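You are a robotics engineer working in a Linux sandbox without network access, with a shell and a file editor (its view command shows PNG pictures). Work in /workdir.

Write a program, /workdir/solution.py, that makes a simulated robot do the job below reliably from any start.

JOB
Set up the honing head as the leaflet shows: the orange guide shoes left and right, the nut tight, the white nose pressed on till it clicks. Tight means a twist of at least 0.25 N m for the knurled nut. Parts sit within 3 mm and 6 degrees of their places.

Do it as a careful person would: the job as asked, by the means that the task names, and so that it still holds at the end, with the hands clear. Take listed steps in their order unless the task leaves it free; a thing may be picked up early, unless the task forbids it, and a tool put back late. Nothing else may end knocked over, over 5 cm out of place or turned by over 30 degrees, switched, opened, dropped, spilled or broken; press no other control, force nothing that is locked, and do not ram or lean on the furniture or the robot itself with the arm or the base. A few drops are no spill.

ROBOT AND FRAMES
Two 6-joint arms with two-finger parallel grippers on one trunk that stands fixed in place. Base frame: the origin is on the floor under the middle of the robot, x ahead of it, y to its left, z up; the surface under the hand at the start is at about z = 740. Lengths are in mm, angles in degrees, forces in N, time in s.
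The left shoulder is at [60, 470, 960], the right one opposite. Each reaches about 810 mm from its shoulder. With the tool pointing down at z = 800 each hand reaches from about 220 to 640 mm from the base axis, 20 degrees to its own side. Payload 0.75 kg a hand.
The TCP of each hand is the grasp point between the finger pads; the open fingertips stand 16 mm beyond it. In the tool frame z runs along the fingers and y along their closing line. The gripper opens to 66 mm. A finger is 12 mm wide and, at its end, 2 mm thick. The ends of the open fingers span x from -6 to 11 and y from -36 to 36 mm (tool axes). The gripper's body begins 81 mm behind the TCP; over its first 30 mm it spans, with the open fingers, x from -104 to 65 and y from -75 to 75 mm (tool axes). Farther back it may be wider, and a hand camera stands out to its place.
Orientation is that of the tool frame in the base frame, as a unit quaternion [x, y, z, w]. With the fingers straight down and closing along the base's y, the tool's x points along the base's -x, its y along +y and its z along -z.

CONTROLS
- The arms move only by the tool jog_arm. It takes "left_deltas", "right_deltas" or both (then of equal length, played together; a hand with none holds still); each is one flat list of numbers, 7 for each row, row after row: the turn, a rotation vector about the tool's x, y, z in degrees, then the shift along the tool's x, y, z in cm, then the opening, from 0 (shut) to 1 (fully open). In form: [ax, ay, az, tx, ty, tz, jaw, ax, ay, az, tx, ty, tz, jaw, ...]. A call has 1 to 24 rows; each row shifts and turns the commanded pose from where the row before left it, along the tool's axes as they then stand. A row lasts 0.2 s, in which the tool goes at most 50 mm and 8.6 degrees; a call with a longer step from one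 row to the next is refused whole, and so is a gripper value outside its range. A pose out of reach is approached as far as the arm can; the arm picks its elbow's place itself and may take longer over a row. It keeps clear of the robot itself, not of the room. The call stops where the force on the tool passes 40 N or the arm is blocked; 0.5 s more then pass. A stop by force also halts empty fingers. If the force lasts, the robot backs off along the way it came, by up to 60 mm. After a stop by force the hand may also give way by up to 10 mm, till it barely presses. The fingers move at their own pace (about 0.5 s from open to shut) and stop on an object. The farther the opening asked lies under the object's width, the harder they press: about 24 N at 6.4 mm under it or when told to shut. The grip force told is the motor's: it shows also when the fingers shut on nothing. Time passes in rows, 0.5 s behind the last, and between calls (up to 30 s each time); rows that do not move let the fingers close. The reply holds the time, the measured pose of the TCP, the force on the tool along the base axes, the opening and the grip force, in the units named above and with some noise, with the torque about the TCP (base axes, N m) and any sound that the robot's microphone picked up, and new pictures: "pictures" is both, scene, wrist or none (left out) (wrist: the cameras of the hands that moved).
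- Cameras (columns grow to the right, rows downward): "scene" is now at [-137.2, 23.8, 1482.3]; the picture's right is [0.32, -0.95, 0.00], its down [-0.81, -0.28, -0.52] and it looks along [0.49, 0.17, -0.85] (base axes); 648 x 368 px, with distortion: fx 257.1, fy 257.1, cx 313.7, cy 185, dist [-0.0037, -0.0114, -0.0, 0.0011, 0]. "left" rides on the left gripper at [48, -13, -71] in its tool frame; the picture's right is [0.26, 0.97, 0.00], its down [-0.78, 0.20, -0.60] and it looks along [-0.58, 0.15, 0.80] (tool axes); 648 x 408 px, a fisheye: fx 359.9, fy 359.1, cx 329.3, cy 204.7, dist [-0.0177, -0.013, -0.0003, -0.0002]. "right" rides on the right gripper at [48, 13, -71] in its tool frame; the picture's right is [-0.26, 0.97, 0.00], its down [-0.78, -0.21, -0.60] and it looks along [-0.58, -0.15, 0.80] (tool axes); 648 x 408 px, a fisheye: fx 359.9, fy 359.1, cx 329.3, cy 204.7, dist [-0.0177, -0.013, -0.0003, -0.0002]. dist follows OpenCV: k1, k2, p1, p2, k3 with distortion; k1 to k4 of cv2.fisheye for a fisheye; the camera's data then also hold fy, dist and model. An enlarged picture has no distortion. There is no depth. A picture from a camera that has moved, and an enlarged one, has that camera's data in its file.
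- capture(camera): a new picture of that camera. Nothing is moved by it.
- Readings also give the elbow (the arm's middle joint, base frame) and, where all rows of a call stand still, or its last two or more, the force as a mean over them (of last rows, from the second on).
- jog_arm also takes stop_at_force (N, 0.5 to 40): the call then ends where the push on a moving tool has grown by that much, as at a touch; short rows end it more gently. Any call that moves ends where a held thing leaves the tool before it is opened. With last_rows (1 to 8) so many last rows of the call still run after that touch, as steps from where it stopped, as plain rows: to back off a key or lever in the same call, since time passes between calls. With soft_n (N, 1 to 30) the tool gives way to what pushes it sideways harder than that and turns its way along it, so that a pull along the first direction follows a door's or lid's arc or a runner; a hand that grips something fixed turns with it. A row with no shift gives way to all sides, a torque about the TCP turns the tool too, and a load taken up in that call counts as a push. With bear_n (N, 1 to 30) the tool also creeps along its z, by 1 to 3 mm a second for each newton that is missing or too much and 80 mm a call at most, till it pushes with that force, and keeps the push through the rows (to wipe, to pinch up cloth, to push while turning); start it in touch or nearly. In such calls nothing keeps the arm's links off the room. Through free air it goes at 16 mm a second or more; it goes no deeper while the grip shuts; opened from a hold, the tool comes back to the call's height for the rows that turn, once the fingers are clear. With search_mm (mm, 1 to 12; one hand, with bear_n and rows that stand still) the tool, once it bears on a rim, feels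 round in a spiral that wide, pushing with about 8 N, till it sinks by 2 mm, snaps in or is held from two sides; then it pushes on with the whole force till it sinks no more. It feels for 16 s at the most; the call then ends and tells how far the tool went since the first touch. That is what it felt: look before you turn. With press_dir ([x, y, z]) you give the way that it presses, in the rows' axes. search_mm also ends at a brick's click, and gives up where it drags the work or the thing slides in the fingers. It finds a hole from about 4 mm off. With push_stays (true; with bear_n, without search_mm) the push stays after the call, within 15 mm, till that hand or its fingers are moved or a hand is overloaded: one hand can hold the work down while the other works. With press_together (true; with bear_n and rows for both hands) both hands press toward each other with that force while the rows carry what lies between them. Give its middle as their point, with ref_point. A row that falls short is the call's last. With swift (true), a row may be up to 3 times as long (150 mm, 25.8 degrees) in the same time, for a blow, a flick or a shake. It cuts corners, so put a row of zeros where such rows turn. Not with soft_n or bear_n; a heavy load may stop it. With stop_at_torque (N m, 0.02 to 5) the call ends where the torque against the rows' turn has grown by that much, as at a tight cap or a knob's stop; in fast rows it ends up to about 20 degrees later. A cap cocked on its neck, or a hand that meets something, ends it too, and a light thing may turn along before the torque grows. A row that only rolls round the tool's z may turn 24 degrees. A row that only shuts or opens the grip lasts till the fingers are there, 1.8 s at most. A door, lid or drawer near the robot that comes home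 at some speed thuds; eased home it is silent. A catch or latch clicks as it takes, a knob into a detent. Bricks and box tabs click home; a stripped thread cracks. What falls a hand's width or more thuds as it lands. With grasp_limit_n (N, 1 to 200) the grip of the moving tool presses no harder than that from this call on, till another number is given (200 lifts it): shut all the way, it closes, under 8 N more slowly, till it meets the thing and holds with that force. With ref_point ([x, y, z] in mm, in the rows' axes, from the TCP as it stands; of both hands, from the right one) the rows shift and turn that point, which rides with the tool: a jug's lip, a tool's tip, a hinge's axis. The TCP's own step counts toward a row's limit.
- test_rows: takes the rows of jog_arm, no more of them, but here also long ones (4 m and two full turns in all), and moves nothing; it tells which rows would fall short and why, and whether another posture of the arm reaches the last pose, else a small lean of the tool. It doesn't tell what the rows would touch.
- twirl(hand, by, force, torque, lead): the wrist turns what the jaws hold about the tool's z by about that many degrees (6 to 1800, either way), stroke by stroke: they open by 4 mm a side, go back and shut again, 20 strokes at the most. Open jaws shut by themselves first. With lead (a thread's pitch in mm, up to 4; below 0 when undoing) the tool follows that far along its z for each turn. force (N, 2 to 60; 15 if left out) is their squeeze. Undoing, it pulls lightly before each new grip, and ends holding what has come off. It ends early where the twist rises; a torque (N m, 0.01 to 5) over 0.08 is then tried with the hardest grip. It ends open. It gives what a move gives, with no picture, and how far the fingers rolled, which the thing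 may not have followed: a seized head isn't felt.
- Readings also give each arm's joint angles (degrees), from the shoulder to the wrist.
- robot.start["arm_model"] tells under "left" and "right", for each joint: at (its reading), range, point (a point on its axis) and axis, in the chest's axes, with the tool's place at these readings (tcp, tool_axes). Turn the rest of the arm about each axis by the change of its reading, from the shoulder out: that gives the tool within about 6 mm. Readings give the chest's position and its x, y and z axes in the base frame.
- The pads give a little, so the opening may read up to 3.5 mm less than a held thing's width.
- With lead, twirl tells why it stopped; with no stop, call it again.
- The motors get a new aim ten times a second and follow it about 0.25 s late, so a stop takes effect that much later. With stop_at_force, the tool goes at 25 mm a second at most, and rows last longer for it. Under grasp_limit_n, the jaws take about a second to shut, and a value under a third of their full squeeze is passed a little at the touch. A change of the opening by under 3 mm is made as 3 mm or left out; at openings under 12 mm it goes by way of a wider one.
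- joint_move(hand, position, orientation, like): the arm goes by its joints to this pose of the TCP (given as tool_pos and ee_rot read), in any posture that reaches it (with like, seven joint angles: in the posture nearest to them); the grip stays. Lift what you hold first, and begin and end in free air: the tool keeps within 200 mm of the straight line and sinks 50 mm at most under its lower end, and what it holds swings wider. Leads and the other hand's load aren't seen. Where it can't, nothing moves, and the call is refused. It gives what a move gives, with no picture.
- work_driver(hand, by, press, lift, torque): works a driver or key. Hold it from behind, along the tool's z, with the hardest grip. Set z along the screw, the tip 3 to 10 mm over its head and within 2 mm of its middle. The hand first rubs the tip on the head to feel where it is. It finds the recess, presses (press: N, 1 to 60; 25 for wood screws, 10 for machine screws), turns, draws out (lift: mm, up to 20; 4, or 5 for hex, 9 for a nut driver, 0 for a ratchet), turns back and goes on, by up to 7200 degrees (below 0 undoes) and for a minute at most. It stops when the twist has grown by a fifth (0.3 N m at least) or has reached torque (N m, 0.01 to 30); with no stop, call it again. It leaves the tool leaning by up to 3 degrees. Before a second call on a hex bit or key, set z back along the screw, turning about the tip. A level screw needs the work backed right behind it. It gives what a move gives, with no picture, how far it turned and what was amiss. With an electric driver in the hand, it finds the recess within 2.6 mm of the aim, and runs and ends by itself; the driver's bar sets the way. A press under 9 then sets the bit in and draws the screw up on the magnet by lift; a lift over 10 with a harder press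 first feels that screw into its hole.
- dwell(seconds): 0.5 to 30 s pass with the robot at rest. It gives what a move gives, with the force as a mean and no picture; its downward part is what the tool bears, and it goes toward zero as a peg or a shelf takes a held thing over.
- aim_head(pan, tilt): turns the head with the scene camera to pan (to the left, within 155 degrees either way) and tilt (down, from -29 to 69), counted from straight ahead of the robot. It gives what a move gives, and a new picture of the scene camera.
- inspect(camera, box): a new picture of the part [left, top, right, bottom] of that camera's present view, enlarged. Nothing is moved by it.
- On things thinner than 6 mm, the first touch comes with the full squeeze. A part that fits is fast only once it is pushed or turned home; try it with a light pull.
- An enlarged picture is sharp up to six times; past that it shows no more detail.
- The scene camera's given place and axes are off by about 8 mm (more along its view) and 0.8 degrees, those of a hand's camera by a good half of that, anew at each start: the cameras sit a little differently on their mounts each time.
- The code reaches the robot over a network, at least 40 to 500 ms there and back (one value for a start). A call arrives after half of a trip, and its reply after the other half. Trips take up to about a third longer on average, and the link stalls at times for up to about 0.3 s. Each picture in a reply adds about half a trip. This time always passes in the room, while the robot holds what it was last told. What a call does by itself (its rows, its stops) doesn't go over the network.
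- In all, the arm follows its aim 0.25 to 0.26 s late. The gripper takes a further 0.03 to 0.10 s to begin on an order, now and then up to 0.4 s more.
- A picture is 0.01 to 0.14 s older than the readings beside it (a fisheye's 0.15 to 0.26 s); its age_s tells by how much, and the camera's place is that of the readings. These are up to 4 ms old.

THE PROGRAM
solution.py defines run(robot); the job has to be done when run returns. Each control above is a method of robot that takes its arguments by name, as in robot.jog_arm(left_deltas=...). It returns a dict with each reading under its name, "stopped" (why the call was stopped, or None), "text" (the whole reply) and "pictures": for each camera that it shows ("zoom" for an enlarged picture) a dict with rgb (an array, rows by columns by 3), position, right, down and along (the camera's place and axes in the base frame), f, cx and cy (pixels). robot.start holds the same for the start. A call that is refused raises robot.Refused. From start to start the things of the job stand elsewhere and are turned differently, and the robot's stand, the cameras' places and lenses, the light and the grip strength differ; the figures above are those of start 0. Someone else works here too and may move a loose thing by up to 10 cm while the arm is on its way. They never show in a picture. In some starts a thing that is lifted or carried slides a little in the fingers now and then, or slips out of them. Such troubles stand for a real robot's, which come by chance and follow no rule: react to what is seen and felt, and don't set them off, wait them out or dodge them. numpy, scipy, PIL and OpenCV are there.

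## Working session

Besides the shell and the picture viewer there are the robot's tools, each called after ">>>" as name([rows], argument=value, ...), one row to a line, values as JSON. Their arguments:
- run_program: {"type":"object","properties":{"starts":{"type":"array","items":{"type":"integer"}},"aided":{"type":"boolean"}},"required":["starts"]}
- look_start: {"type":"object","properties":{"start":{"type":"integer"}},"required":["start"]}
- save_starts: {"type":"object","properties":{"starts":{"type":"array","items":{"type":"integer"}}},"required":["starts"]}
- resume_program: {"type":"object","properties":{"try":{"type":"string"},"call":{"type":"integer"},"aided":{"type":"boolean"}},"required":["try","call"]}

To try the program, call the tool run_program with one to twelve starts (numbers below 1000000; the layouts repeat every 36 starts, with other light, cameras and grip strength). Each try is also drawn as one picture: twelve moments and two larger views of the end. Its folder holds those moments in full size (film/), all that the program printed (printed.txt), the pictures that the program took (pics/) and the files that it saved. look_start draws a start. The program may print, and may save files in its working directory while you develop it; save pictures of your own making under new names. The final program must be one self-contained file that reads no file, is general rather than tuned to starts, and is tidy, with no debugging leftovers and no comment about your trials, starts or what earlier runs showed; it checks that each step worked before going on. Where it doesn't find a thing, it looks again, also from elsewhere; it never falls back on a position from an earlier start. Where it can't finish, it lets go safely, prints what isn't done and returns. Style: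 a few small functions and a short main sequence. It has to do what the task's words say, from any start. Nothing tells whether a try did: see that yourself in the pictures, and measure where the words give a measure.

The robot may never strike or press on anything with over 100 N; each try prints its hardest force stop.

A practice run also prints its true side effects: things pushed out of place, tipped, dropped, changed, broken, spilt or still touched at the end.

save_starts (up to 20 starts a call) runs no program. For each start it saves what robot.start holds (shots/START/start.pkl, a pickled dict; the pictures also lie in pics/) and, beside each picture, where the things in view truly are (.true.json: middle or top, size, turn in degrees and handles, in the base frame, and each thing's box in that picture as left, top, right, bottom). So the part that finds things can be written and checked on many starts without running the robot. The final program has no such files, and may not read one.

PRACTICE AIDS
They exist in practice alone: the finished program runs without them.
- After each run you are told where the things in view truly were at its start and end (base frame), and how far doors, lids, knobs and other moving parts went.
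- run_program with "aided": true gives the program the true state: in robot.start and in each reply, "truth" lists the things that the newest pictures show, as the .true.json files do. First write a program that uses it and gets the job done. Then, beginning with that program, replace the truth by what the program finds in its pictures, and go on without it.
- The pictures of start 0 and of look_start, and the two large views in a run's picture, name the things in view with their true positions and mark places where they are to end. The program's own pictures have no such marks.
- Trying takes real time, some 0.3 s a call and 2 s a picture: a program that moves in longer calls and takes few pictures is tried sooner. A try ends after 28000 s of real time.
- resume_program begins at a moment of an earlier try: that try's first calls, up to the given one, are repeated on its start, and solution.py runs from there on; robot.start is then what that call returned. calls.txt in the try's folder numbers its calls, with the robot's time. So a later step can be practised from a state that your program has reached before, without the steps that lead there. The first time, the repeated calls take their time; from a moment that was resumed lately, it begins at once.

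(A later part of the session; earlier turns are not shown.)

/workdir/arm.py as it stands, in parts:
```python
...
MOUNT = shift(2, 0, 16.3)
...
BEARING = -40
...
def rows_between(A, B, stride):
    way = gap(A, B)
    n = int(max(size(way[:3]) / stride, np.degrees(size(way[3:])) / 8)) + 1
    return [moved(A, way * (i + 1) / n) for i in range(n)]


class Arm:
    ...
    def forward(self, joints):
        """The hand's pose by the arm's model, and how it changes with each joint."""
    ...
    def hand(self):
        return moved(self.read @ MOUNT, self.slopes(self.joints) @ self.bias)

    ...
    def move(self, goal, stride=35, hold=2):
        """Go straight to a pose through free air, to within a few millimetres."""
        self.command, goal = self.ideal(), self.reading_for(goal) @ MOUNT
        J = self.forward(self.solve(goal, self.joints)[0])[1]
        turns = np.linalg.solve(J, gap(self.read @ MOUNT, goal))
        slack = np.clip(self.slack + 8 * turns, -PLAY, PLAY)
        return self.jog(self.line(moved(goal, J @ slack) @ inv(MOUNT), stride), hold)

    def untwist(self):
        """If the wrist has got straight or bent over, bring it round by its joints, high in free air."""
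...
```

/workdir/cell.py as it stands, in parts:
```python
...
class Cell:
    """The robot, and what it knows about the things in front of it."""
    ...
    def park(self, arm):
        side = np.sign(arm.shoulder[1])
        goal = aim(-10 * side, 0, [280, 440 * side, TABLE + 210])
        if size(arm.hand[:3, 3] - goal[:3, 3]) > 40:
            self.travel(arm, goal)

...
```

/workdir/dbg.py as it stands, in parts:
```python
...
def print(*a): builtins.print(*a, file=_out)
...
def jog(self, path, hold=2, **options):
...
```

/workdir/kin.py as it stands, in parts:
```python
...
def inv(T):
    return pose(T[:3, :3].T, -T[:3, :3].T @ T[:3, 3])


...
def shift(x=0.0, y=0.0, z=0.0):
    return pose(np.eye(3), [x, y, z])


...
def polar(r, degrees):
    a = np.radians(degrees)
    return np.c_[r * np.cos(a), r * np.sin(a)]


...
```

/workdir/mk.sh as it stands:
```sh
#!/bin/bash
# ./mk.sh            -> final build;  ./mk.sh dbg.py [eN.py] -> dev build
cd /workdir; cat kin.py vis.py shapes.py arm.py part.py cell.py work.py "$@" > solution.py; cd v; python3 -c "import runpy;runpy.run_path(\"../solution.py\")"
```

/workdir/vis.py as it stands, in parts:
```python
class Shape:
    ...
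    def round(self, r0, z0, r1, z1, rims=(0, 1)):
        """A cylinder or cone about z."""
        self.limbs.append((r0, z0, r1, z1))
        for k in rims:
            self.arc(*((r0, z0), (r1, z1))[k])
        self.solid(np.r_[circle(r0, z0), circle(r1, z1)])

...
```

```bash
cd /workdir && cat part.py && cat dbg.py && cat e29.py && cat e28.py
```

```text
class Part:
    """A loose part. It is held at the height hold, enters at the height entry, and belongs at seat on the stand."""

    def __init__(self, name, shape, seat, entry, hold, width, skin=None, colour=None, hue=None):
        self.name, self.shape, self.seat, self.entry = name, shape, seat, entry
        self.hold, self.width, self.skin, self.colour, self.hue = hold, width, skin, colour, hue
        self.round, self.ring = shape is not STONE, shape in (BLACK, RED, NUT)
        self.tip = [0, 0, 0] if self.round else [4.5, 0, 0]
        self.pose = self.home = None
        self.seated = False

    @property
    def middle(self):
        return apply(self.pose, self.shape.middle)

    def ends(self, T):
        return apply(T, [[0, 0, 0], [0, 0, self.shape.height]])

    def twins(self, T):
        """The poses that look the same as T, the more upright first."""
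        flipped = T @ shift(z=self.shape.height) @ np.diag([1, -1, -1, 1])
        return [T] if self.shape in (CONE, NOSE) else sorted([T, flipped], key=lean)

    def grip(self, turn, tilt, hold=None):
        """The hand's pose in the part's frame."""
        hold = self.hold if hold is None else hold
        place = [0, 0, hold] if self.round or turn % 180 else [-5.5, 0, hold - 1]
        return aim(turn, tilt, place) @ shift(z=np.interp(abs(tilt), [40, 60], [0, 3.5]))

    def grips(self, T, tilts):
        """The grips that come from above and keep off the table when the part lies at T."""
        turns = heading(T[2]) + np.arange(0, 360, 15) if self.round else range(0, 360, 90)
        middle = self.shape.middle[2]
        grips = [self.grip(turn, tilt) for turn in turns for tilt in tilts if abs(tilt) <= 55 or not self.round]
        grips += [self.grip(turn, tilt, middle) for turn in turns for tilt in tilts if abs(tilt) >= 45]
        if 90 in tilts and not self.round:
            grips += [shift(z=middle) @ spin(turn) @ pitch(90) @ spin(roll) @ shift(z=3)
                      for turn in range(0, 360, 15) for roll in (90, -90)]
        for grip in grips:
            hand = T @ grip
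            sunk = self.shape.lowest(T) + 1 - fingers_shape(self.opening(grip)).lowest(hand)
            if lean(hand) > 127 and abs(hand[2, 1]) < 0.5 and sunk < 3.5:
                yield inv(T) @ shift(z=max(sunk, 0)) @ hand

    def across(self, grip):
        """The part's width between the fingers."""
        if self.round:
            return 15.9 if self.shape is CONE and grip[2, 3] < 42 else self.width
        return (18.8, self.width, 59.4)[np.argmax(np.abs(grip[:3, 1]))]

    def opening(self, grip, gap=8):
        return min(66, self.across(grip) + 2 * gap)

    def belief(self, T, millimetres, tilt, yaw):
        return belief(millimetres, [tilt, tilt, yaw if self.shape in (STONE, SPRING) else 0.3], T[:3, :3])

    def has_colour(self, picture, T):
        change = np.log(picture.colour(apply(T, self.skin)) / self.colour)
        return np.ptp(change) < 0.35 and abs(change.mean()) < 0.45

    def attitudes(self):
        """All the ways that the part may lie, about its middle."""
        step = 480 / self.shape.span
        rolls = range(0, 360, {STONE: 45, SPRING: 120}.get(self.shape, 360))
        for slope in np.linspace(0, 180, 2 * int(60 / step) + 3):
            if slope < 91 or self.shape in (CONE, NOSE):
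                for yaw in np.linspace(0, 360, int(360 * np.sin(np.radians(slope)) / step) + 1, endpoint=False):
                    yield from (spin(yaw) @ pitch(slope) @ spin(roll) @ shift(*-self.shape.middle) for roll in rolls)

    def resting(self, attitude, place):
        """The pose in this attitude with the middle over a place and the lowest point on it."""
        T = shift(*place - apply(attitude, self.shape.middle)) @ attitude
        return shift(z=place[2] - self.shape.lowest(T)) @ T


def make_parts():
    """The parts, in the order of the leaflet."""
    kinds = (("guide shoe", (0.58, 0.8), (90, -90)), ("stone", (-0.26, 0.23), (30, -30, 150, -150)))
    stones = [Part(name, STONE, spin(angle + 180) @ shift(-STONE_RADIUS, 0, SLOT_FOOT), BODY_TOP, 49, 11.6, hue=hue)
              for name, hue, angles in kinds for angle in angles]
    return [Part("black ring", BLACK, shift(z=FLANGE_TOP), BODY_TOP, 4.5, 59.5, circle(27.5, 10), (0.45, 0.45, 0.46)),
            *stones,
            Part("spring", SPRING, shift(z=SLOT_FOOT), NECK_TOP, 38, 15),
            Part("feed cone", CONE, shift(z=SPRING_TOP), NECK_TOP, 52, 10),
            Part("red ring", RED, shift(z=BODY_TOP), NECK_TOP, 4.5, 58, circle(21, 10), (1.15, 0.35, 0.28),
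                 (1.14, 0.24)),
            Part("nut", NUT, shift(z=RING_TOP), NECK_TOP, 5, 39.5, circle(16, 13), (1.26, 1.02, 0.43), (0.23, 0.9)),
            Part("nose", NOSE, shift(z=NOSE_FOOT), STEM_TOP, 8, 26, circle(5, 25), (1.6, 1.55, 1.48))]


def apart(a, A, b, B):
    """About how far two shapes at their poses are from each other."""
    rough = size(apply(A, a.middle) - apply(B, b.middle)) - 0.8 * (a.span + b.span)
    if rough > 30:
        return rough
    return min(a.distance(apply(inv(A) @ B, b.cloud)), b.distance(apply(inv(B) @ A, a.cloud)))


def on_leaflet(place):
    """Whether a place lies behind the rack, where the leaflet stands with its drawings of the parts."""
    return place[0] > 655 and place[1] < 0


def search(picture, shape, yaws=(0,), accept=lambda T: True):
    """Where a shape stands on the table in front of the robot, or None."""
    found = []
    for yaw in yaws:
        guess = shift(460, 0, TABLE) @ spin(yaw)
        for T, _ in candidates(picture, shape, guess, np.eye(3, 2) * [0.55, 1], 440, count=20 // len(yaws)):
            if accept(T):
                found.append(refine([picture], shape, T, T, T[:3, 3], belief([10, 10, 3], [0.3, 0.3, 6]), (), (2, 1, 1)))
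    T, score = best(found)
    return shift(*T[:2, 3], TABLE) @ spin(heading(T[:, 0])) if score > 0.7 else None


def changes(before, after):
    """The places on the table where two pictures from the head differ."""
    a, b = (cv2.GaussianBlur(picture.tone, (0, 0), 1.0) for picture in (before, after))
    change = np.abs(b - a * np.median(b / a, axis=(0, 1))).max(2)
    mask = cv2.morphologyEx((change > 10).astype(np.uint8), cv2.MORPH_CLOSE, np.ones((7, 7)))
    _, _, stats, pixels = cv2.connectedComponentsWithStats(mask)
    eye, rays = after.T[:3, 3], [after.ray(pixel) for pixel in pixels[(stats[:, 4] > 40) & (stats[:, 4] < 6000)]]
    places = [np.r_[(eye + ray * (TABLE + 10 - eye[2]) / ray[2])[:2], TABLE] for ray in rays]
    return [place for place in places if 200 < place[0] < 780 and abs(place[1]) < 420 and not on_leaflet(place)]


def paint(picture, part, T, others=()):
    """From -1 to 1: how well the picture shows a coloured part's hue where it belongs, and only there."""
    def hits(points, cover):
        points = np.array(list(points))
        points = points[picture.shows(Shape(), T, points, [*others, (cover, T)])]
        u, v = picture.project(apply(T, points))[0].round().astype(int).T
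        return np.linalg.norm(picture.hue[v, u] - part.hue, axis=1) < 0.55 * size(part.hue)
    if part.hue is None:
        return 0
    if part.round:
        coloured, plain = hits(part.skin * [1, 1, 0.5], Shape()), []
    else:
        heights = np.linspace(2, 57, 7)
        coloured = hits(product((-7.5, -3.3), (-4.3, 4.3), heights), CARRIER)
        plain = hits(product((1, 7.5), (0,), heights), BLOCK)
    return (2 * sum(coloured) - len(coloured) - sum(plain)) / (len(coloured) + 4)


def likeness(picture, part, T, score, others):
    """How sure it is that the part lies at T, given the score of its edges; zero where it can't lie so."""
    floor, middle = part.shape.lowest(T) - TABLE, apply(T, part.shape.middle)
    gaps = [(apart(part.shape, T, shape, at), shape, at) for shape, at in others]
    alone = min(near for near, _, _ in gaps) > 6
    if floor < -10 or floor > 10 and alone or on_leaflet(middle):
        return 0
    for near, shape, at in gaps:
        slotted = shape is (HOLDER if part.round else RACK) and lean(part.twins(T)[0]) < 35
        if near < -6 and not slotted or size(apply(at, shape.middle) - middle) < 13 and not part.ring:
            return 0
    shown = min(1, 1.6 * len(picture.visible(part.shape, T, others)[0]) / part.shape.usual)
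    askew = alone and 14 < lean(T) % 90 < 76
    along = abs(unit(middle - picture.T[:3, 3]) @ T[:3, 2])
    endwise = part.shape.height > 40 and np.interp(along, [0.954, 0.993], [0, 1])
    edgewise = part.ring and np.interp(along, [0.1, 0.25], [1, 0])
    return score * shown + 0.3 * (paint(picture, part, T, others) - endwise - edgewise) - 0.12 * askew


def spot(picture, part, place, others):
    """The part's pose, however it lies, near a place; and how sure that is."""
    shape, dice = part.shape, np.random.default_rng(0)

    def fit(poses, widths):
        fits = [refine([picture], shape, T, T, apply(T, shape.middle), part.belief(T, 6, 10, 20), others, widths)
                for T in poses]
        return sorted(((T, likeness(picture, part, T, score, others)) for T, score in fits), key=lambda f: -f[1])

    def shaken(T):
        middle = apply(T, shape.middle)
        shake = np.r_[dice.normal(0, 6) * unit(middle - picture.T[:3, 3]), dice.normal(0, 0.12, 3)]
        return twist(shake, middle) @ T @ spin(dice.choice([0, 0, 0, 30, -30, 180]))
    starts = [start for attitude in part.attitudes()
              for start in candidates(picture, shape, part.resting(attitude, place + [0, 0, 4]), np.eye(3, 2), 56)]
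    starts = sorted(starts, key=lambda start: -start[1] - 0.15 * paint(picture, part, start[0]))[:120]
    for turn, tilt in [(0, 0), *product(range(0, 360, 90), (8, 16, 28))] if part.home is not None else ():
        T = part.home @ spin(turn) @ pitch(tilt) @ spin(-turn)
        starts += candidates(picture, shape, T, np.eye(3, 2), 12, others, 1)
    fits = fit([T for T, _ in fit([T for T, _ in starts], (8, 4, 2))[:20]], (3, 2, 1.5, 1))[:3]
    for _ in range(3):
        fits += fit([shaken(T) for T, _ in fits for _ in range(12)], (6, 3, 2, 1.5, 1))
        fits = sorted(fits, key=lambda f: -f[1])[:3]
    return best(fits)


import time, pickle, os
import builtins
_out = open('log.txt', 'w', buffering=1)
say = builtins.print
def print(*a): builtins.print(*a, file=_out)
np.set_printoptions(precision=2, suppress=True, linewidth=200)
_locate, _count = locate, [0]
def overlay(pic, items):
    im = (255 * (pic.rgb / 255) ** 0.7).astype(np.uint8)
    for (shape, T, others), c in zip(items, [(255, 0, 255), (0, 255, 255), (255, 255, 0)] * 5):
        P, _ = pic.visible(shape, T, others)
        for u in pic.project(apply(T, P))[0] if len(P) else []:
            cv2.circle(im, tuple(int(a) for a in np.round(u * 16)), 13, c, -1, cv2.LINE_AA, 4)
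    return im
def locate(pictures, shape, guess, about, information, radius, others=(), turns=(0,), depths=(0,)):
    t = time.process_time()
    T, score = _locate(pictures, shape, guess, about, information, radius, others, turns, depths)
    _count[0] += 1
    name = next((k for k, v in globals().items() if v is shape), 'HEAD' if isinstance(shape, Assembly) else '?')
    print(f'  L{_count[0]} {name} s={score:.2f} r={radius:.0f} d={apply(T @ inv(guess), about) - about} w={np.degrees(gap(guess, T)[3:])} {time.process_time() - t:.1f}s')
    pickle.dump(dict(name=name, T=T, guess=guess, members=[(next(k for k, v in globals().items() if v is a), b) for a, b in getattr(shape, 'members', [])], pics=[dict(T=p.T, k=p.k, h=int(p.rgb.sum()), cover=[(getattr(a, 'width', None), b) for a, b in p.cover]) for p in pictures],
                     others=[(next(k for k, v in globals().items() if v is a), b) for a, b in others]), open(f'L{_count[0]:03d}.pkl', 'wb'))
    for k, pic in enumerate(pictures):
        cv2.imwrite(f'L{_count[0]:03d}{"abc"[k]}.jpg', overlay(pic, [(shape, T, others)])[..., ::-1], [1, 88])
    return T, score
_jog = Arm.jog
VERBOSE = [False]
LOG = []
def jog(self, path, hold=2, **options):
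    c0, r0, s0 = self.command, self.read, self.slack
    try: r = _jog(self, path, hold, **options)
    except Stopped as e:
        print(f"    {self.side[0]} #{self.robot.n} STOPPED at {self.hand[:3, 3].round(1)} F {self.reply[self.side + '_wrist_force']} w {self.width}", e); raise
    for l in r['text'].splitlines():
        if l.startswith('heard'): print('   HEARD', self.robot.n, l)
    c = (path or [c0])[-1]
    LOG.append(dict(side=self.side, t=r['t'], c0=c0, c=c, r0=r0, read=self.read, q=self.joints, s0=s0, n=len(path), F=r[self.side + '_wrist_force'], M=r[self.side + '_moment'], w=self.width))
    if r['stopped'] or VERBOSE[0]:
        print(f"    {self.side[0]} #{self.robot.n} at {self.hand[:3, 3].round(1)} cmd {gap(c0, c)[:3].round(1)} s {(self.slack / PLAY).round(1)} F {r[self.side + '_wrist_force']} {self.push} w {self.width}", r['stopped'] or '')
    return r
Arm.jog = jog
_settle = Arm.settle
def settle(self, goal, *a, **k):
    t = self.reply['t']; n = self.robot.n
    ok = _settle(self, goal, *a, **k)
    g = gap(self.hand, goal)
    print(f"  settle {self.side[0]} {ok} calls {self.robot.n - n} #{self.robot.n} miss {g[:3]} {np.degrees(g[3:]).round(1)} q {self.joints.round()}")
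    return ok
Arm.settle = settle
_lower = Arm.lower
def lower(self, goal, *a, **k):
    n = self.robot.n
    ok = _lower(self, goal, *a, **k)
    g = gap(self.hand, goal)
    print(f"  lower {self.side[0]} {ok} calls {self.robot.n - n} #{self.robot.n} miss {g[:3]} {np.degrees(g[3:]).round(1)} push {self.push}")
    return ok
Arm.lower = lower
class Counting:
    def __init__(s, robot): s._r = robot; s.n = 0; s.start = robot.start; s.Refused = robot.Refused; s.truth = {}
    def __getattr__(s, name):
        def f(**k):
            s.n += 1
            r = getattr(s._r, name)(**k); s.last = r
            return r
        return f
def truth(robot, name):
    t = robot.start['truth']
    return [x for x in (t if isinstance(t, list) else t['things']) if x['name'] == name]
def plain(o):
    return {k: v for k, v in o.__dict__.items() if v is None or isinstance(v, (np.ndarray, float, int, bool, str))}
def checkpoint(cell, tag):
    st = {k: v for k, v in cell.robot.start.items() if k != 'pictures'}
    st['pictures'] = {k: {a: b for a, b in v.items() if a != 'rgb'} for k, v in cell.robot.start['pictures'].items()}
    d = dict(n=cell.robot.n, start=st, cell=plain(cell), arms=[plain(a) for a in cell.arms], parts=[plain(p) for p in cell.parts])
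    pickle.dump(d, open(f'ck_{tag}.pkl', 'wb')); print('CHECKPOINT', tag, 'call', cell.robot.n, 't', cell.robot.last['t'] if 't' in cell.robot.last else '')
def restore(robot, blob):
    import base64, zlib
    d = pickle.loads(zlib.decompress(base64.b64decode(blob)))
    now = robot.start; robot.start = d['start']; robot.n = d['n']
    cell = Cell(robot); cell.__dict__.update(d['cell'])
    for a, s in zip(cell.arms, d['arms']): a.__dict__.update(s); a.reply = now
    for q, p in zip(cell.parts, d['parts']):
        q.pose, q.fixture, q.seated = p['pose'], p['fixture'], p['seated']
    return cell
_init, _k = Picture.__init__, [0]
def init(self, data):
    _init(self, data); self.k = _k[0]; _k[0] += 1
Picture.__init__ = init
_fs = fingers_shape
def fingers_shape(width):
    s = _fs(width); s.width = width; return s

import traceback
def desc(T): return f"{T[:3,3].round(1)} az {heading(T[:,2]):.0f} t {180-lean(T):.0f} {'low' if T[2,0]<0 else 'up'}"
CELL = [None]
def traced(f, before=None, after=None):
    def g(*a, **k):
        n = CELL[0].robot.n if CELL[0] else 0
        if before: print(f'>{f.__name__} #{n}', before(*a, **k))
        t = time.process_time()
        r = f(*a, **k)
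        if after: print(f'<{f.__name__} #{CELL[0].robot.n}', after(r, *a, **k), f'{time.process_time() - t:.0f}s')
        return r
    return g
pick = traced(pick, lambda c, a, p, g: f"{p.name} {a.side} part {p.middle.round(1)} lean {lean(p.pose):.0f} hand {desc(p.pose @ g)} g{180 - lean(g):.0f} e{c.ease(a, p, p.pose, g):.0f}",
              lambda r, c, a, p, g: f"w {a.width} F {a.reply[a.side + '_grasp_force']} held {inv(a.held)[:3, 3]} {np.degrees(gap(g, inv(a.held))[3:])}")
free_place = traced(free_place, None, lambda T, c, a, p: f"{T[0][:3, 3].round()} lean {lean(T[0]):.0f} rest {lean(T[1]):.0f} hand {desc(T[0] @ inv(a.held))}")
set_down = traced(set_down, None, lambda r, c, a, p: p.middle)
thread = traced(thread, lambda c, p: p.name, lambda r, c, p: '')
press = traced(press, lambda c, p, f: f"{p.name} {f}")
wrench = traced(wrench, None, lambda r, a, w: f"{r:.2f}")
Cell.height_over_seat = traced(Cell.height_over_seat, None, lambda r, c, p, arms: f"{p.name} {r} {gap(c.stand @ p.seat, p.pose)[:3]} lean {lean(p.pose):.1f}")
def _w(r, c, p):
    g = gap(c.stand @ p.seat, p.pose); return f"{apply(inv(c.stand @ p.seat) @ p.pose, p.tip) - p.tip - [0, 0, p.entry - p.seat[2, 3]]} {np.degrees(g[3:5])}"
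Cell.watch = traced(Cell.watch, None, _w)
Cell.find = traced(Cell.find, lambda c, p: f"{p.name} {p.middle}", lambda r, c, p: f"{r} {p.middle} lean {lean(p.pose):.0f}")
Cell.scan = traced(Cell.scan, None, lambda r, c, *a: [None if p.pose is None else p.pose[:2, 3].round().tolist() for p in c.parts if p.colour and not p.seated])
changes = traced(changes, None, lambda r, a, b: [p[:2].round().tolist() for p in r])
def _s(r, picture, part, place, others):
    _count[0] += 1; T = r[0]
    cv2.imwrite(f'S{_count[0]:03d}.jpg', overlay(picture, [(part.shape, T, others)])[..., ::-1], [1, 88])
    pickle.dump(dict(k=CELL[0].parts.index(part), place=place, home=part.home, T=T, pics=[dict(T=picture.T, k=picture.k, h=int(picture.rgb.sum()), cover=[(getattr(a, 'width', None), b) for a, b in picture.cover])],
                     others=[(next(k for k, v in globals().items() if v is a), b) for a, b in others]), open(f'S{_count[0]:03d}.pkl', 'wb'))
    return f"S{_count[0]} place {place.round()} sure {r[1]:.2f} at {apply(T, part.shape.middle).round()} lean {lean(T):.0f}"
spot = traced(spot, None, _s)
_mount = mount
def mount(cell, part):
    print('MOUNT', part.name, cell.robot.n); _mount(cell, part); checkpoint(cell, f'done{cell.parts.index(part)}')
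_cinit = Cell.__init__
def cinit(self, robot):
    CELL[0] = self; _cinit(self, robot)
Cell.__init__ = cinit
_run = run
def run(robot):
    VERBOSE[0] = True
    try: _run(Counting(robot))
    except Exception:
        print('CRASH', traceback.format_exc()); raise
    finally:
        _out.flush(); say(''.join(l for l in open('log.txt') if l.startswith(('At the', 'Giving', 'Not fitted', 'The honing', 'FORCED'))), 'calls', CELL[0].robot.n)

# dev only: forced drops
NOW = dict(todo=[])
DICE = [None]
def drop(self, part):
    print(f'FORCED drop of {part.name} #{self.robot.n} at {apply(self.hand @ self.held, part.shape.middle).round()}')
    self.jaw = min(66, self.width + 6); self.jog([], 3); self.jaw = 0; self.jog([], 1)
    self.command, self.slack = self.read, np.zeros(6)
    raise Stopped('forced')
_pick3 = pick
def pick(cell, arm, part, grip):
    _pick3(cell, arm, part, grip)
    if NOW['todo'] and NOW['todo'][0] != 'stand':
        kind = NOW['todo'].pop(0)
        if kind != 'lift':
            for _ in range(300):
                xy = DICE[0].uniform([330, -100], [480, 250]); T = arm.hand @ pitch(-kind)
                T = shift(*xy - T[:2, 3], TABLE + 35 - part.shape.lowest(T @ arm.held)) @ T
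                if arm.room(T) > 8 and cell.clearance(T, 66, part) > 25: break
            cell.travel(arm, T, part)
        drop(arm, part)
_pick3.__name__ = 'pick'
_watch3 = Cell.watch
def watch(cell, part):
    _watch3(cell, part)
    if NOW['todo'] and NOW['todo'][0] == 'stand':
        NOW['todo'].pop(0); drop(cell.left, part)
Cell.watch = watch
_mount2 = mount
def mount(cell, part):
    key = round(cell.robot.start['left_tool_pos'][0], 1)
    if DICE[0] is None: DICE[0] = np.random.default_rng(int(key * 10))
    NOW['todo'] = list(MODE.get(key, {}).get(cell.parts.index(part), []))
    _mount2(cell, part)
MODE = {268.9: {7: [25], 9: ['stand'], 11: ['lift', 55]},
        325.2: {8: [25], 10: ['stand'], 11: [45]},
        325.7: {7: [20], 8: [20], 11: [60]},
        328.2: {8: [30], 9: ['lift'], 10: [50], 11: ['lift']}}

# dev only: forced drops
MODE = {}
_jog2, NOW = Arm.jog, dict(part=None, left=0, p=0)
def jog2(self, path, hold=2, **options):
    r = _jog2(self, path, hold, **options)
    part = NOW['part']
    if self.held is not None and NOW['left'] and path and self.width > 4 and part.shape.lowest(self.hand @ self.held) > TABLE + 22 and DICE[0].random() < NOW['p']:
        NOW['left'] -= 1; NOW['p'] = 0.07
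        print(f'FORCED drop of {part.name} #{self.robot.n} at {apply(self.hand @ self.held, part.shape.middle).round()}')
        self.jaw = min(66, self.width + 6); _jog2(self, [], 3); self.jaw = 0; _jog2(self, [], 1)
        self.command, self.slack = self.read, np.zeros(6)
        raise Stopped('forced')
    return r
Arm.jog = jog2
DICE = [None]
_mount2 = mount
def mount(cell, part):
    key = round(cell.robot.start['left_tool_pos'][0], 1)
    if DICE[0] is None: DICE[0] = np.random.default_rng(int(key * 10) + SEED)
    k = cell.parts.index(part)
    if k not in MODE[key]: return
    NOW.update(part=part, left=MODE[key][k], p=0.4)
    try: _mount2(cell, part)
    except Trouble as t:
        print('Giving up on', part.name, t)
    NOW['left'] = 0
SEED = 0
ROUND, STONES = {0: 2, 7: 2, 8: 2, 9: 2, 10: 2, 11: 2}, {0: 0, 1: 2, 2: 1, 3: 1, 4: 1, 5: 1, 6: 2}
MODE.update({338.0: ROUND, 329.7: ROUND, 329.2: STONES, 324.1: STONES})
```

```bash
cd /workdir && cp e29.py e30.py && python3 - <<'E'
s=open('e30.py').read()
s=s[:s.index('MODE = {')]
s+='''
OFF = dict(by=None, n=0, todo=[])
_over = over
def over(cell, part, z, held=None):
    T = _over(cell, part, z, held)
    return T if OFF['by'] is None or held is not None else shift(*OFF['by']) @ T
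_watch4 = Cell.watch
def watch(cell, part):
    _watch4(cell, part); OFF['n'] += 1
    if OFF['n'] >= 3: OFF['by'] = None
Cell.watch = watch
_thread3 = thread
def thread(cell, part):
    OFF['n'] = 0
    if OFF['todo']:
        r, a = OFF['todo'].pop(0); OFF['by'] = polar(r, BEARING + a)[0]; print('FORCED offset', part.name, r, a)
    try: _thread3(cell, part)
    finally: OFF['by'] = None
_mount3 = mount
def mount(cell, part):
    key = round(cell.robot.start['left_tool_pos'][0], 1); k = cell.parts.index(part)
    OFF['todo'] = list(COCK.get(key, {}).get(k, []))
    if k == 0 and key == 331.2:
        arm = cell.left; cell.park(cell.right); cell.park(arm); arm.move(shift(z=60) @ arm.hand)
        q = arm.joints.copy()
        for a in np.linspace(q[4], 3, 4)[1:]:
            q[4] = a; T = arm.forward(q)[0] @ inv(MOUNT); arm.jog(rows_between(arm.command, T, 30))
        print('FORCED twist', arm.joints, arm.hand[:3, 3]); arm.untwist(); print('FORCED untwisted', arm.joints, arm.hand[:3, 3], arm.reply['text'][:600])
    _mount3(cell, part)
MODE = {331.2: {10: ['stand']}, 314.9: {9: ['stand']}}
COCK = {331.2: {0: [(2, 0)], 9: [(2, 0)]}, 306.8: {0: [(2, 180)], 9: [(2, 180)], 10: [(2, 0)]},
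        314.9: {0: [(2, 90)], 10: [(2, 180)]}, 313.4: {9: [(2.5, 40)], 10: [(2.5, 90)], 11: [(2, 0)], 8: [(3, 0)]}}
'''
open('e30.py','w').write(s)
E
./mk.sh dbg.py e30.py && cat kin.py | sed -n 1,92p
```

```text
from contextlib import suppress
from functools import cached_property, lru_cache
from itertools import combinations, product

import cv2
import numpy as np
from scipy.spatial import ConvexHull
from scipy.spatial.transform import Rotation


def rot(vector):
    return cv2.Rodrigues(np.array(vector, float))[0]


def rotvec(R):
    return Rotation.from_matrix(R).as_rotvec()


def ortho(M):
    u, _, v = np.linalg.svd(M)
    return u @ v


def pose(R, position):
    T = np.eye(4)
    T[:3, :3], T[:3, 3] = R, position
    return T


def inv(T):
    return pose(T[:3, :3].T, -T[:3, :3].T @ T[:3, 3])


def apply(T, points):
    return np.asarray(points, float) @ T[:3, :3].T + T[:3, 3]


def shift(x=0.0, y=0.0, z=0.0):
    return pose(np.eye(3), [x, y, z])


def spin(degrees):
    return pose(rot([0, 0, np.radians(degrees)]), [0, 0, 0])


def pitch(degrees):
    return pose(rot([0, np.radians(degrees), 0]), [0, 0, 0])


def twist(x, about):
    """The motion that shifts by x[:3] and turns by x[3:] about a point."""
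    R = rot(x[3:])
    return pose(R, about + x[:3] - R @ about)


def moved(T, x):
    return twist(x, T[:3, 3]) @ T


def gap(A, B):
    """The shift and turn that take pose A to pose B."""
    return np.r_[B[:3, 3] - A[:3, 3], rotvec(B[:3, :3] @ A[:3, :3].T)]


def polar(r, degrees):
    a = np.radians(degrees)
    return np.c_[r * np.cos(a), r * np.sin(a)]


def circle(r, z):
    return np.c_[polar(r, np.arange(0, 360, 15)), np.full(24, z)]


def heading(v):
    return np.degrees(np.arctan2(v[1], v[0]))


def lean(T):
    return np.degrees(np.arccos(np.clip(T[2, 2], -1, 1)))


def aim(azimuth, tilt, position=(0, 0, 0)):
    """A hand that points down, tilted toward the azimuth, and closes across it."""
    return shift(*position) @ spin(azimuth) @ pitch(180 - tilt)


def size(v):
    return np.linalg.norm(v)


def unit(v):
    return v / np.maximum(np.linalg.norm(v, axis=-1, keepdims=True), 1e-9)
```

>>> run_program(starts=[14,15,16,17])

```text
start 14: the program ran to its end; ended at 2935 s after 1522 calls; force stops 0; side effects: none; picture: runs/030_start14/film.png
truly, at the start (base frame, mm): lower keeper ring middle [451.0, 150.0, 745.0], turned -74.0 degrees; honing stone middle [580.0, -88.0, 774.0], turned 180.0 degrees; honing stone middle [580.0, -133.0, 774.0], turned 180.0 degrees; honing stone middle [580.0, -178.0, 774.0], turned 180.0 degrees; honing stone middle [580.0, -223.0, 774.0], turned 180.0 degrees; guide shoe middle [580.0, -268.0, 774.0], turned 180.0 degrees; guide shoe middle [580.0, -313.0, 774.0], turned 180.0 degrees; return spring middle [620.0, 262.0, 767.0], turned -90.0 degrees; feed cone middle [620.0, 218.0, 775.0], turned -90.0 degrees; upper keeper ring middle [469.0, 273.0, 745.0], turned -77.0 degrees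; knurled nut middle [467.0, -49.0, 746.0], turned -88.0 degrees; pilot nose middle [341.0, -63.0, 753.0], turned -83.0 degrees; leaflet middle [749.0, -174.0, 873.0], turned -83.0 degrees
truly, at the end (base frame, mm): lower keeper ring middle [550.0, 50.0, 785.0], turned -30.0 degrees; honing stone middle [571.0, 38.0, 820.0], turned -30.0 degrees; honing stone middle [529.0, 38.0, 820.0], turned -150.0 degrees; honing stone middle [529.0, 62.0, 820.0], turned 149.0 degrees; guide shoe middle [550.0, 74.0, 820.0], turned 90.0 degrees; guide shoe middle [550.0, 26.0, 820.0], turned -90.0 degrees; return spring middle [550.0, 50.0, 813.0], turned -87.0 degrees; feed cone middle [550.0, 50.0, 867.0], turned -82.0 degrees; upper keeper ring middle [551.0, 50.0, 856.0], turned -52.0 degrees; knurled nut middle [550.0, 50.0, 867.0], turned -102.0 degrees; pilot nose middle [550.0, 50.0, 897.0], turned -27.0 degrees
FORCED twist [  7.2 -24.9 119.1   4.2   3.   -3.1] [ 488.5   420.69 1207.55]
FORCED untwisted [ 6.8 15.2 81.7 -0.1 84.4  0.1] [478.82 434.92 980.82] t: 52.6
FORCED offset black ring 2 0
At the guide shoe: stopped in row 6 (left hand): the held thing left the tool; the commanded pose is now the measured one.
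At the stone: stopped in row 5 (right hand): the held thing left the tool; the commanded pose is now the measured one.
At the stone: the stone isn't where it was.
At the stone: the stone isn't where it was.
At the stone: the stone isn't where it was.
At the stone: the stone isn't where it was.
At the stone: the left hand can't reach [366.  17. 782.].
At the stone: the stone isn't where it was.
FORCED offset red ring 2 0
FORCED drop of nut #1220 at [547.  66. 927.]
At the nut: forced.
The honing head is set up.
 calls 1522

start 15: the program ran to its end; ended at 1816 s after 1245 calls; force stops 0; side effects: none; picture: runs/030_start15/film.png
truly, at the start (base frame, mm): lower keeper ring middle [494.0, 195.0, 745.0], turned -77.0 degrees; honing stone middle [580.0, -88.0, 774.0], turned 180.0 degrees; honing stone middle [580.0, -133.0, 774.0], turned 180.0 degrees; honing stone middle [580.0, -178.0, 774.0], turned 180.0 degrees; honing stone middle [580.0, -223.0, 774.0], turned 180.0 degrees; guide shoe middle [580.0, -268.0, 774.0], turned 180.0 degrees; guide shoe middle [580.0, -313.0, 774.0], turned 180.0 degrees; return spring middle [620.0, 262.0, 767.0], turned -90.0 degrees; feed cone middle [620.0, 218.0, 775.0], turned -90.0 degrees; upper keeper ring middle [546.0, 325.0, 745.0], turned -103.0 degrees; knurled nut middle [372.0, -23.0, 746.0], turned -62.0 degrees; pilot nose middle [461.0, -106.0, 753.0], turned -83.0 degrees; leaflet middle [772.0, -204.0, 873.0], turned -100.0 degrees
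truly, at the end (base frame, mm): lower keeper ring middle [550.0, 50.0, 785.0], turned -42.0 degrees; honing stone middle [570.0, 38.0, 820.0], turned -29.0 degrees; honing stone middle [529.0, 62.0, 820.0], turned 150.0 degrees; honing stone middle [530.0, 38.0, 820.0], turned -151.0 degrees; guide shoe middle [550.0, 74.0, 820.0], turned 90.0 degrees; guide shoe middle [550.0, 26.0, 820.0], turned -89.0 degrees; return spring middle [549.0, 50.0, 813.0], turned -86.0 degrees; feed cone middle [550.0, 50.0, 867.0], turned -79.0 degrees; upper keeper ring middle [550.0, 50.0, 856.0], turned -81.0 degrees; knurled nut middle [550.0, 50.0, 867.0], turned -97.0 degrees; pilot nose middle [550.0, 50.0, 897.0], turned -91.0 degrees
FORCED offset black ring 2 180
FORCED offset red ring 2 180
FORCED offset nut 2 0
The honing head is set up.
 calls 1245

start 16: the program ran to its end; ended at 1960 s after 1346 calls; force stops 0; side effects: none; picture: runs/030_start16/film.png
truly, at the start (base frame, mm): lower keeper ring middle [468.0, 158.0, 745.0], turned -55.0 degrees; honing stone middle [580.0, -88.0, 774.0], turned 180.0 degrees; honing stone middle [580.0, -133.0, 774.0], turned 180.0 degrees; honing stone middle [580.0, -178.0, 774.0], turned 180.0 degrees; honing stone middle [580.0, -223.0, 774.0], turned 180.0 degrees; guide shoe middle [580.0, -268.0, 774.0], turned 180.0 degrees; guide shoe middle [580.0, -313.0, 774.0], turned 180.0 degrees; return spring middle [620.0, 262.0, 767.0], turned -90.0 degrees; feed cone middle [620.0, 218.0, 775.0], turned -90.0 degrees; upper keeper ring middle [515.0, 281.0, 745.0], turned -70.0 degrees; knurled nut middle [443.0, -96.0, 746.0], turned -98.0 degrees; pilot nose middle [539.0, -142.0, 753.0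], turned -106.0 degrees
truly, at the end (base frame, mm): lower keeper ring middle [550.0, 50.0, 785.0], turned -99.0 degrees; honing stone middle [530.0, 62.0, 820.0], turned 150.0 degrees; honing stone middle [530.0, 38.0, 820.0], turned -149.0 degrees; honing stone middle [570.0, 38.0, 820.0], turned -30.0 degrees; guide shoe middle [550.0, 74.0, 820.0], turned 91.0 degrees; guide shoe middle [550.0, 27.0, 820.0], turned -92.0 degrees; return spring middle [550.0, 50.0, 813.0], turned -99.0 degrees; feed cone middle [550.0, 50.0, 867.0], turned -79.0 degrees; upper keeper ring middle [551.0, 50.0, 856.0], turned -152.0 degrees; knurled nut middle [550.0, 50.0, 867.0], turned -99.0 degrees; pilot nose middle [550.0, 50.0, 897.0], turned -118.0 degrees
FORCED offset black ring 2 90
At the guide shoe: stopped in row 8 (left hand): the held thing left the tool; the commanded pose is now the measured one.
FORCED drop of red ring #936 at [551.  41. 920.]
At the red ring: forced.
FORCED offset nut 2 180
The honing head is set up.
 calls 1346

start 17: the program ran to its end; ended at 2149 s after 1480 calls; force stops 0; side effects: none; picture: runs/030_start17/film.png
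truly, at the start (base frame, mm): lower keeper ring middle [418.0, 139.0, 745.0], turned -62.0 degrees; honing stone middle [580.0, -88.0, 774.0], turned -180.0 degrees; honing stone middle [580.0, -132.0, 774.0], turned -180.0 degrees; honing stone middle [580.0, -177.0, 774.0], turned -180.0 degrees; honing stone middle [580.0, -223.0, 774.0], turned -180.0 degrees; guide shoe middle [580.0, -268.0, 774.0], turned -180.0 degrees; guide shoe middle [580.0, -312.0, 774.0], turned -180.0 degrees; return spring middle [620.0, 262.0, 767.0], turned -90.0 degrees; feed cone middle [620.0, 218.0, 775.0], turned -90.0 degrees; upper keeper ring middle [505.0, 347.0, 745.0], turned -68.0 degrees; knurled nut middle [429.0, -5.0, 746.0], turned -92.0 degrees; pilot nose middle [405.0, -113.0, 753.0], turned -76.0 degrees; leaflet middle [719.0, -178.0, 873.0], turned -85.0 degrees
truly, at the end (base frame, mm): lower keeper ring middle [550.0, 50.0, 785.0], turned -101.0 degrees; honing stone middle [529.0, 62.0, 820.0], turned 150.0 degrees; honing stone middle [570.0, 38.0, 820.0], turned -30.0 degrees; honing stone middle [530.0, 39.0, 820.0], turned -153.0 degrees; guide shoe middle [550.0, 26.0, 820.0], turned -90.0 degrees; guide shoe middle [550.0, 74.0, 820.0], turned 90.0 degrees; return spring middle [550.0, 51.0, 813.0], turned -95.0 degrees; feed cone middle [550.0, 50.0, 867.0], turned -79.0 degrees; upper keeper ring middle [550.0, 50.0, 856.0], turned -52.0 degrees; knurled nut middle [550.0, 50.0, 867.0], turned -137.0 degrees; pilot nose middle [550.0, 50.0, 897.0], turned -55.0 degrees
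FORCED offset feed cone 3 0
FORCED offset red ring 2.5 40
At the nut: the nut isn't where it was.
FORCED offset nut 2.5 90
FORCED offset nose 2 0
The honing head is set up.
 calls 1480
```

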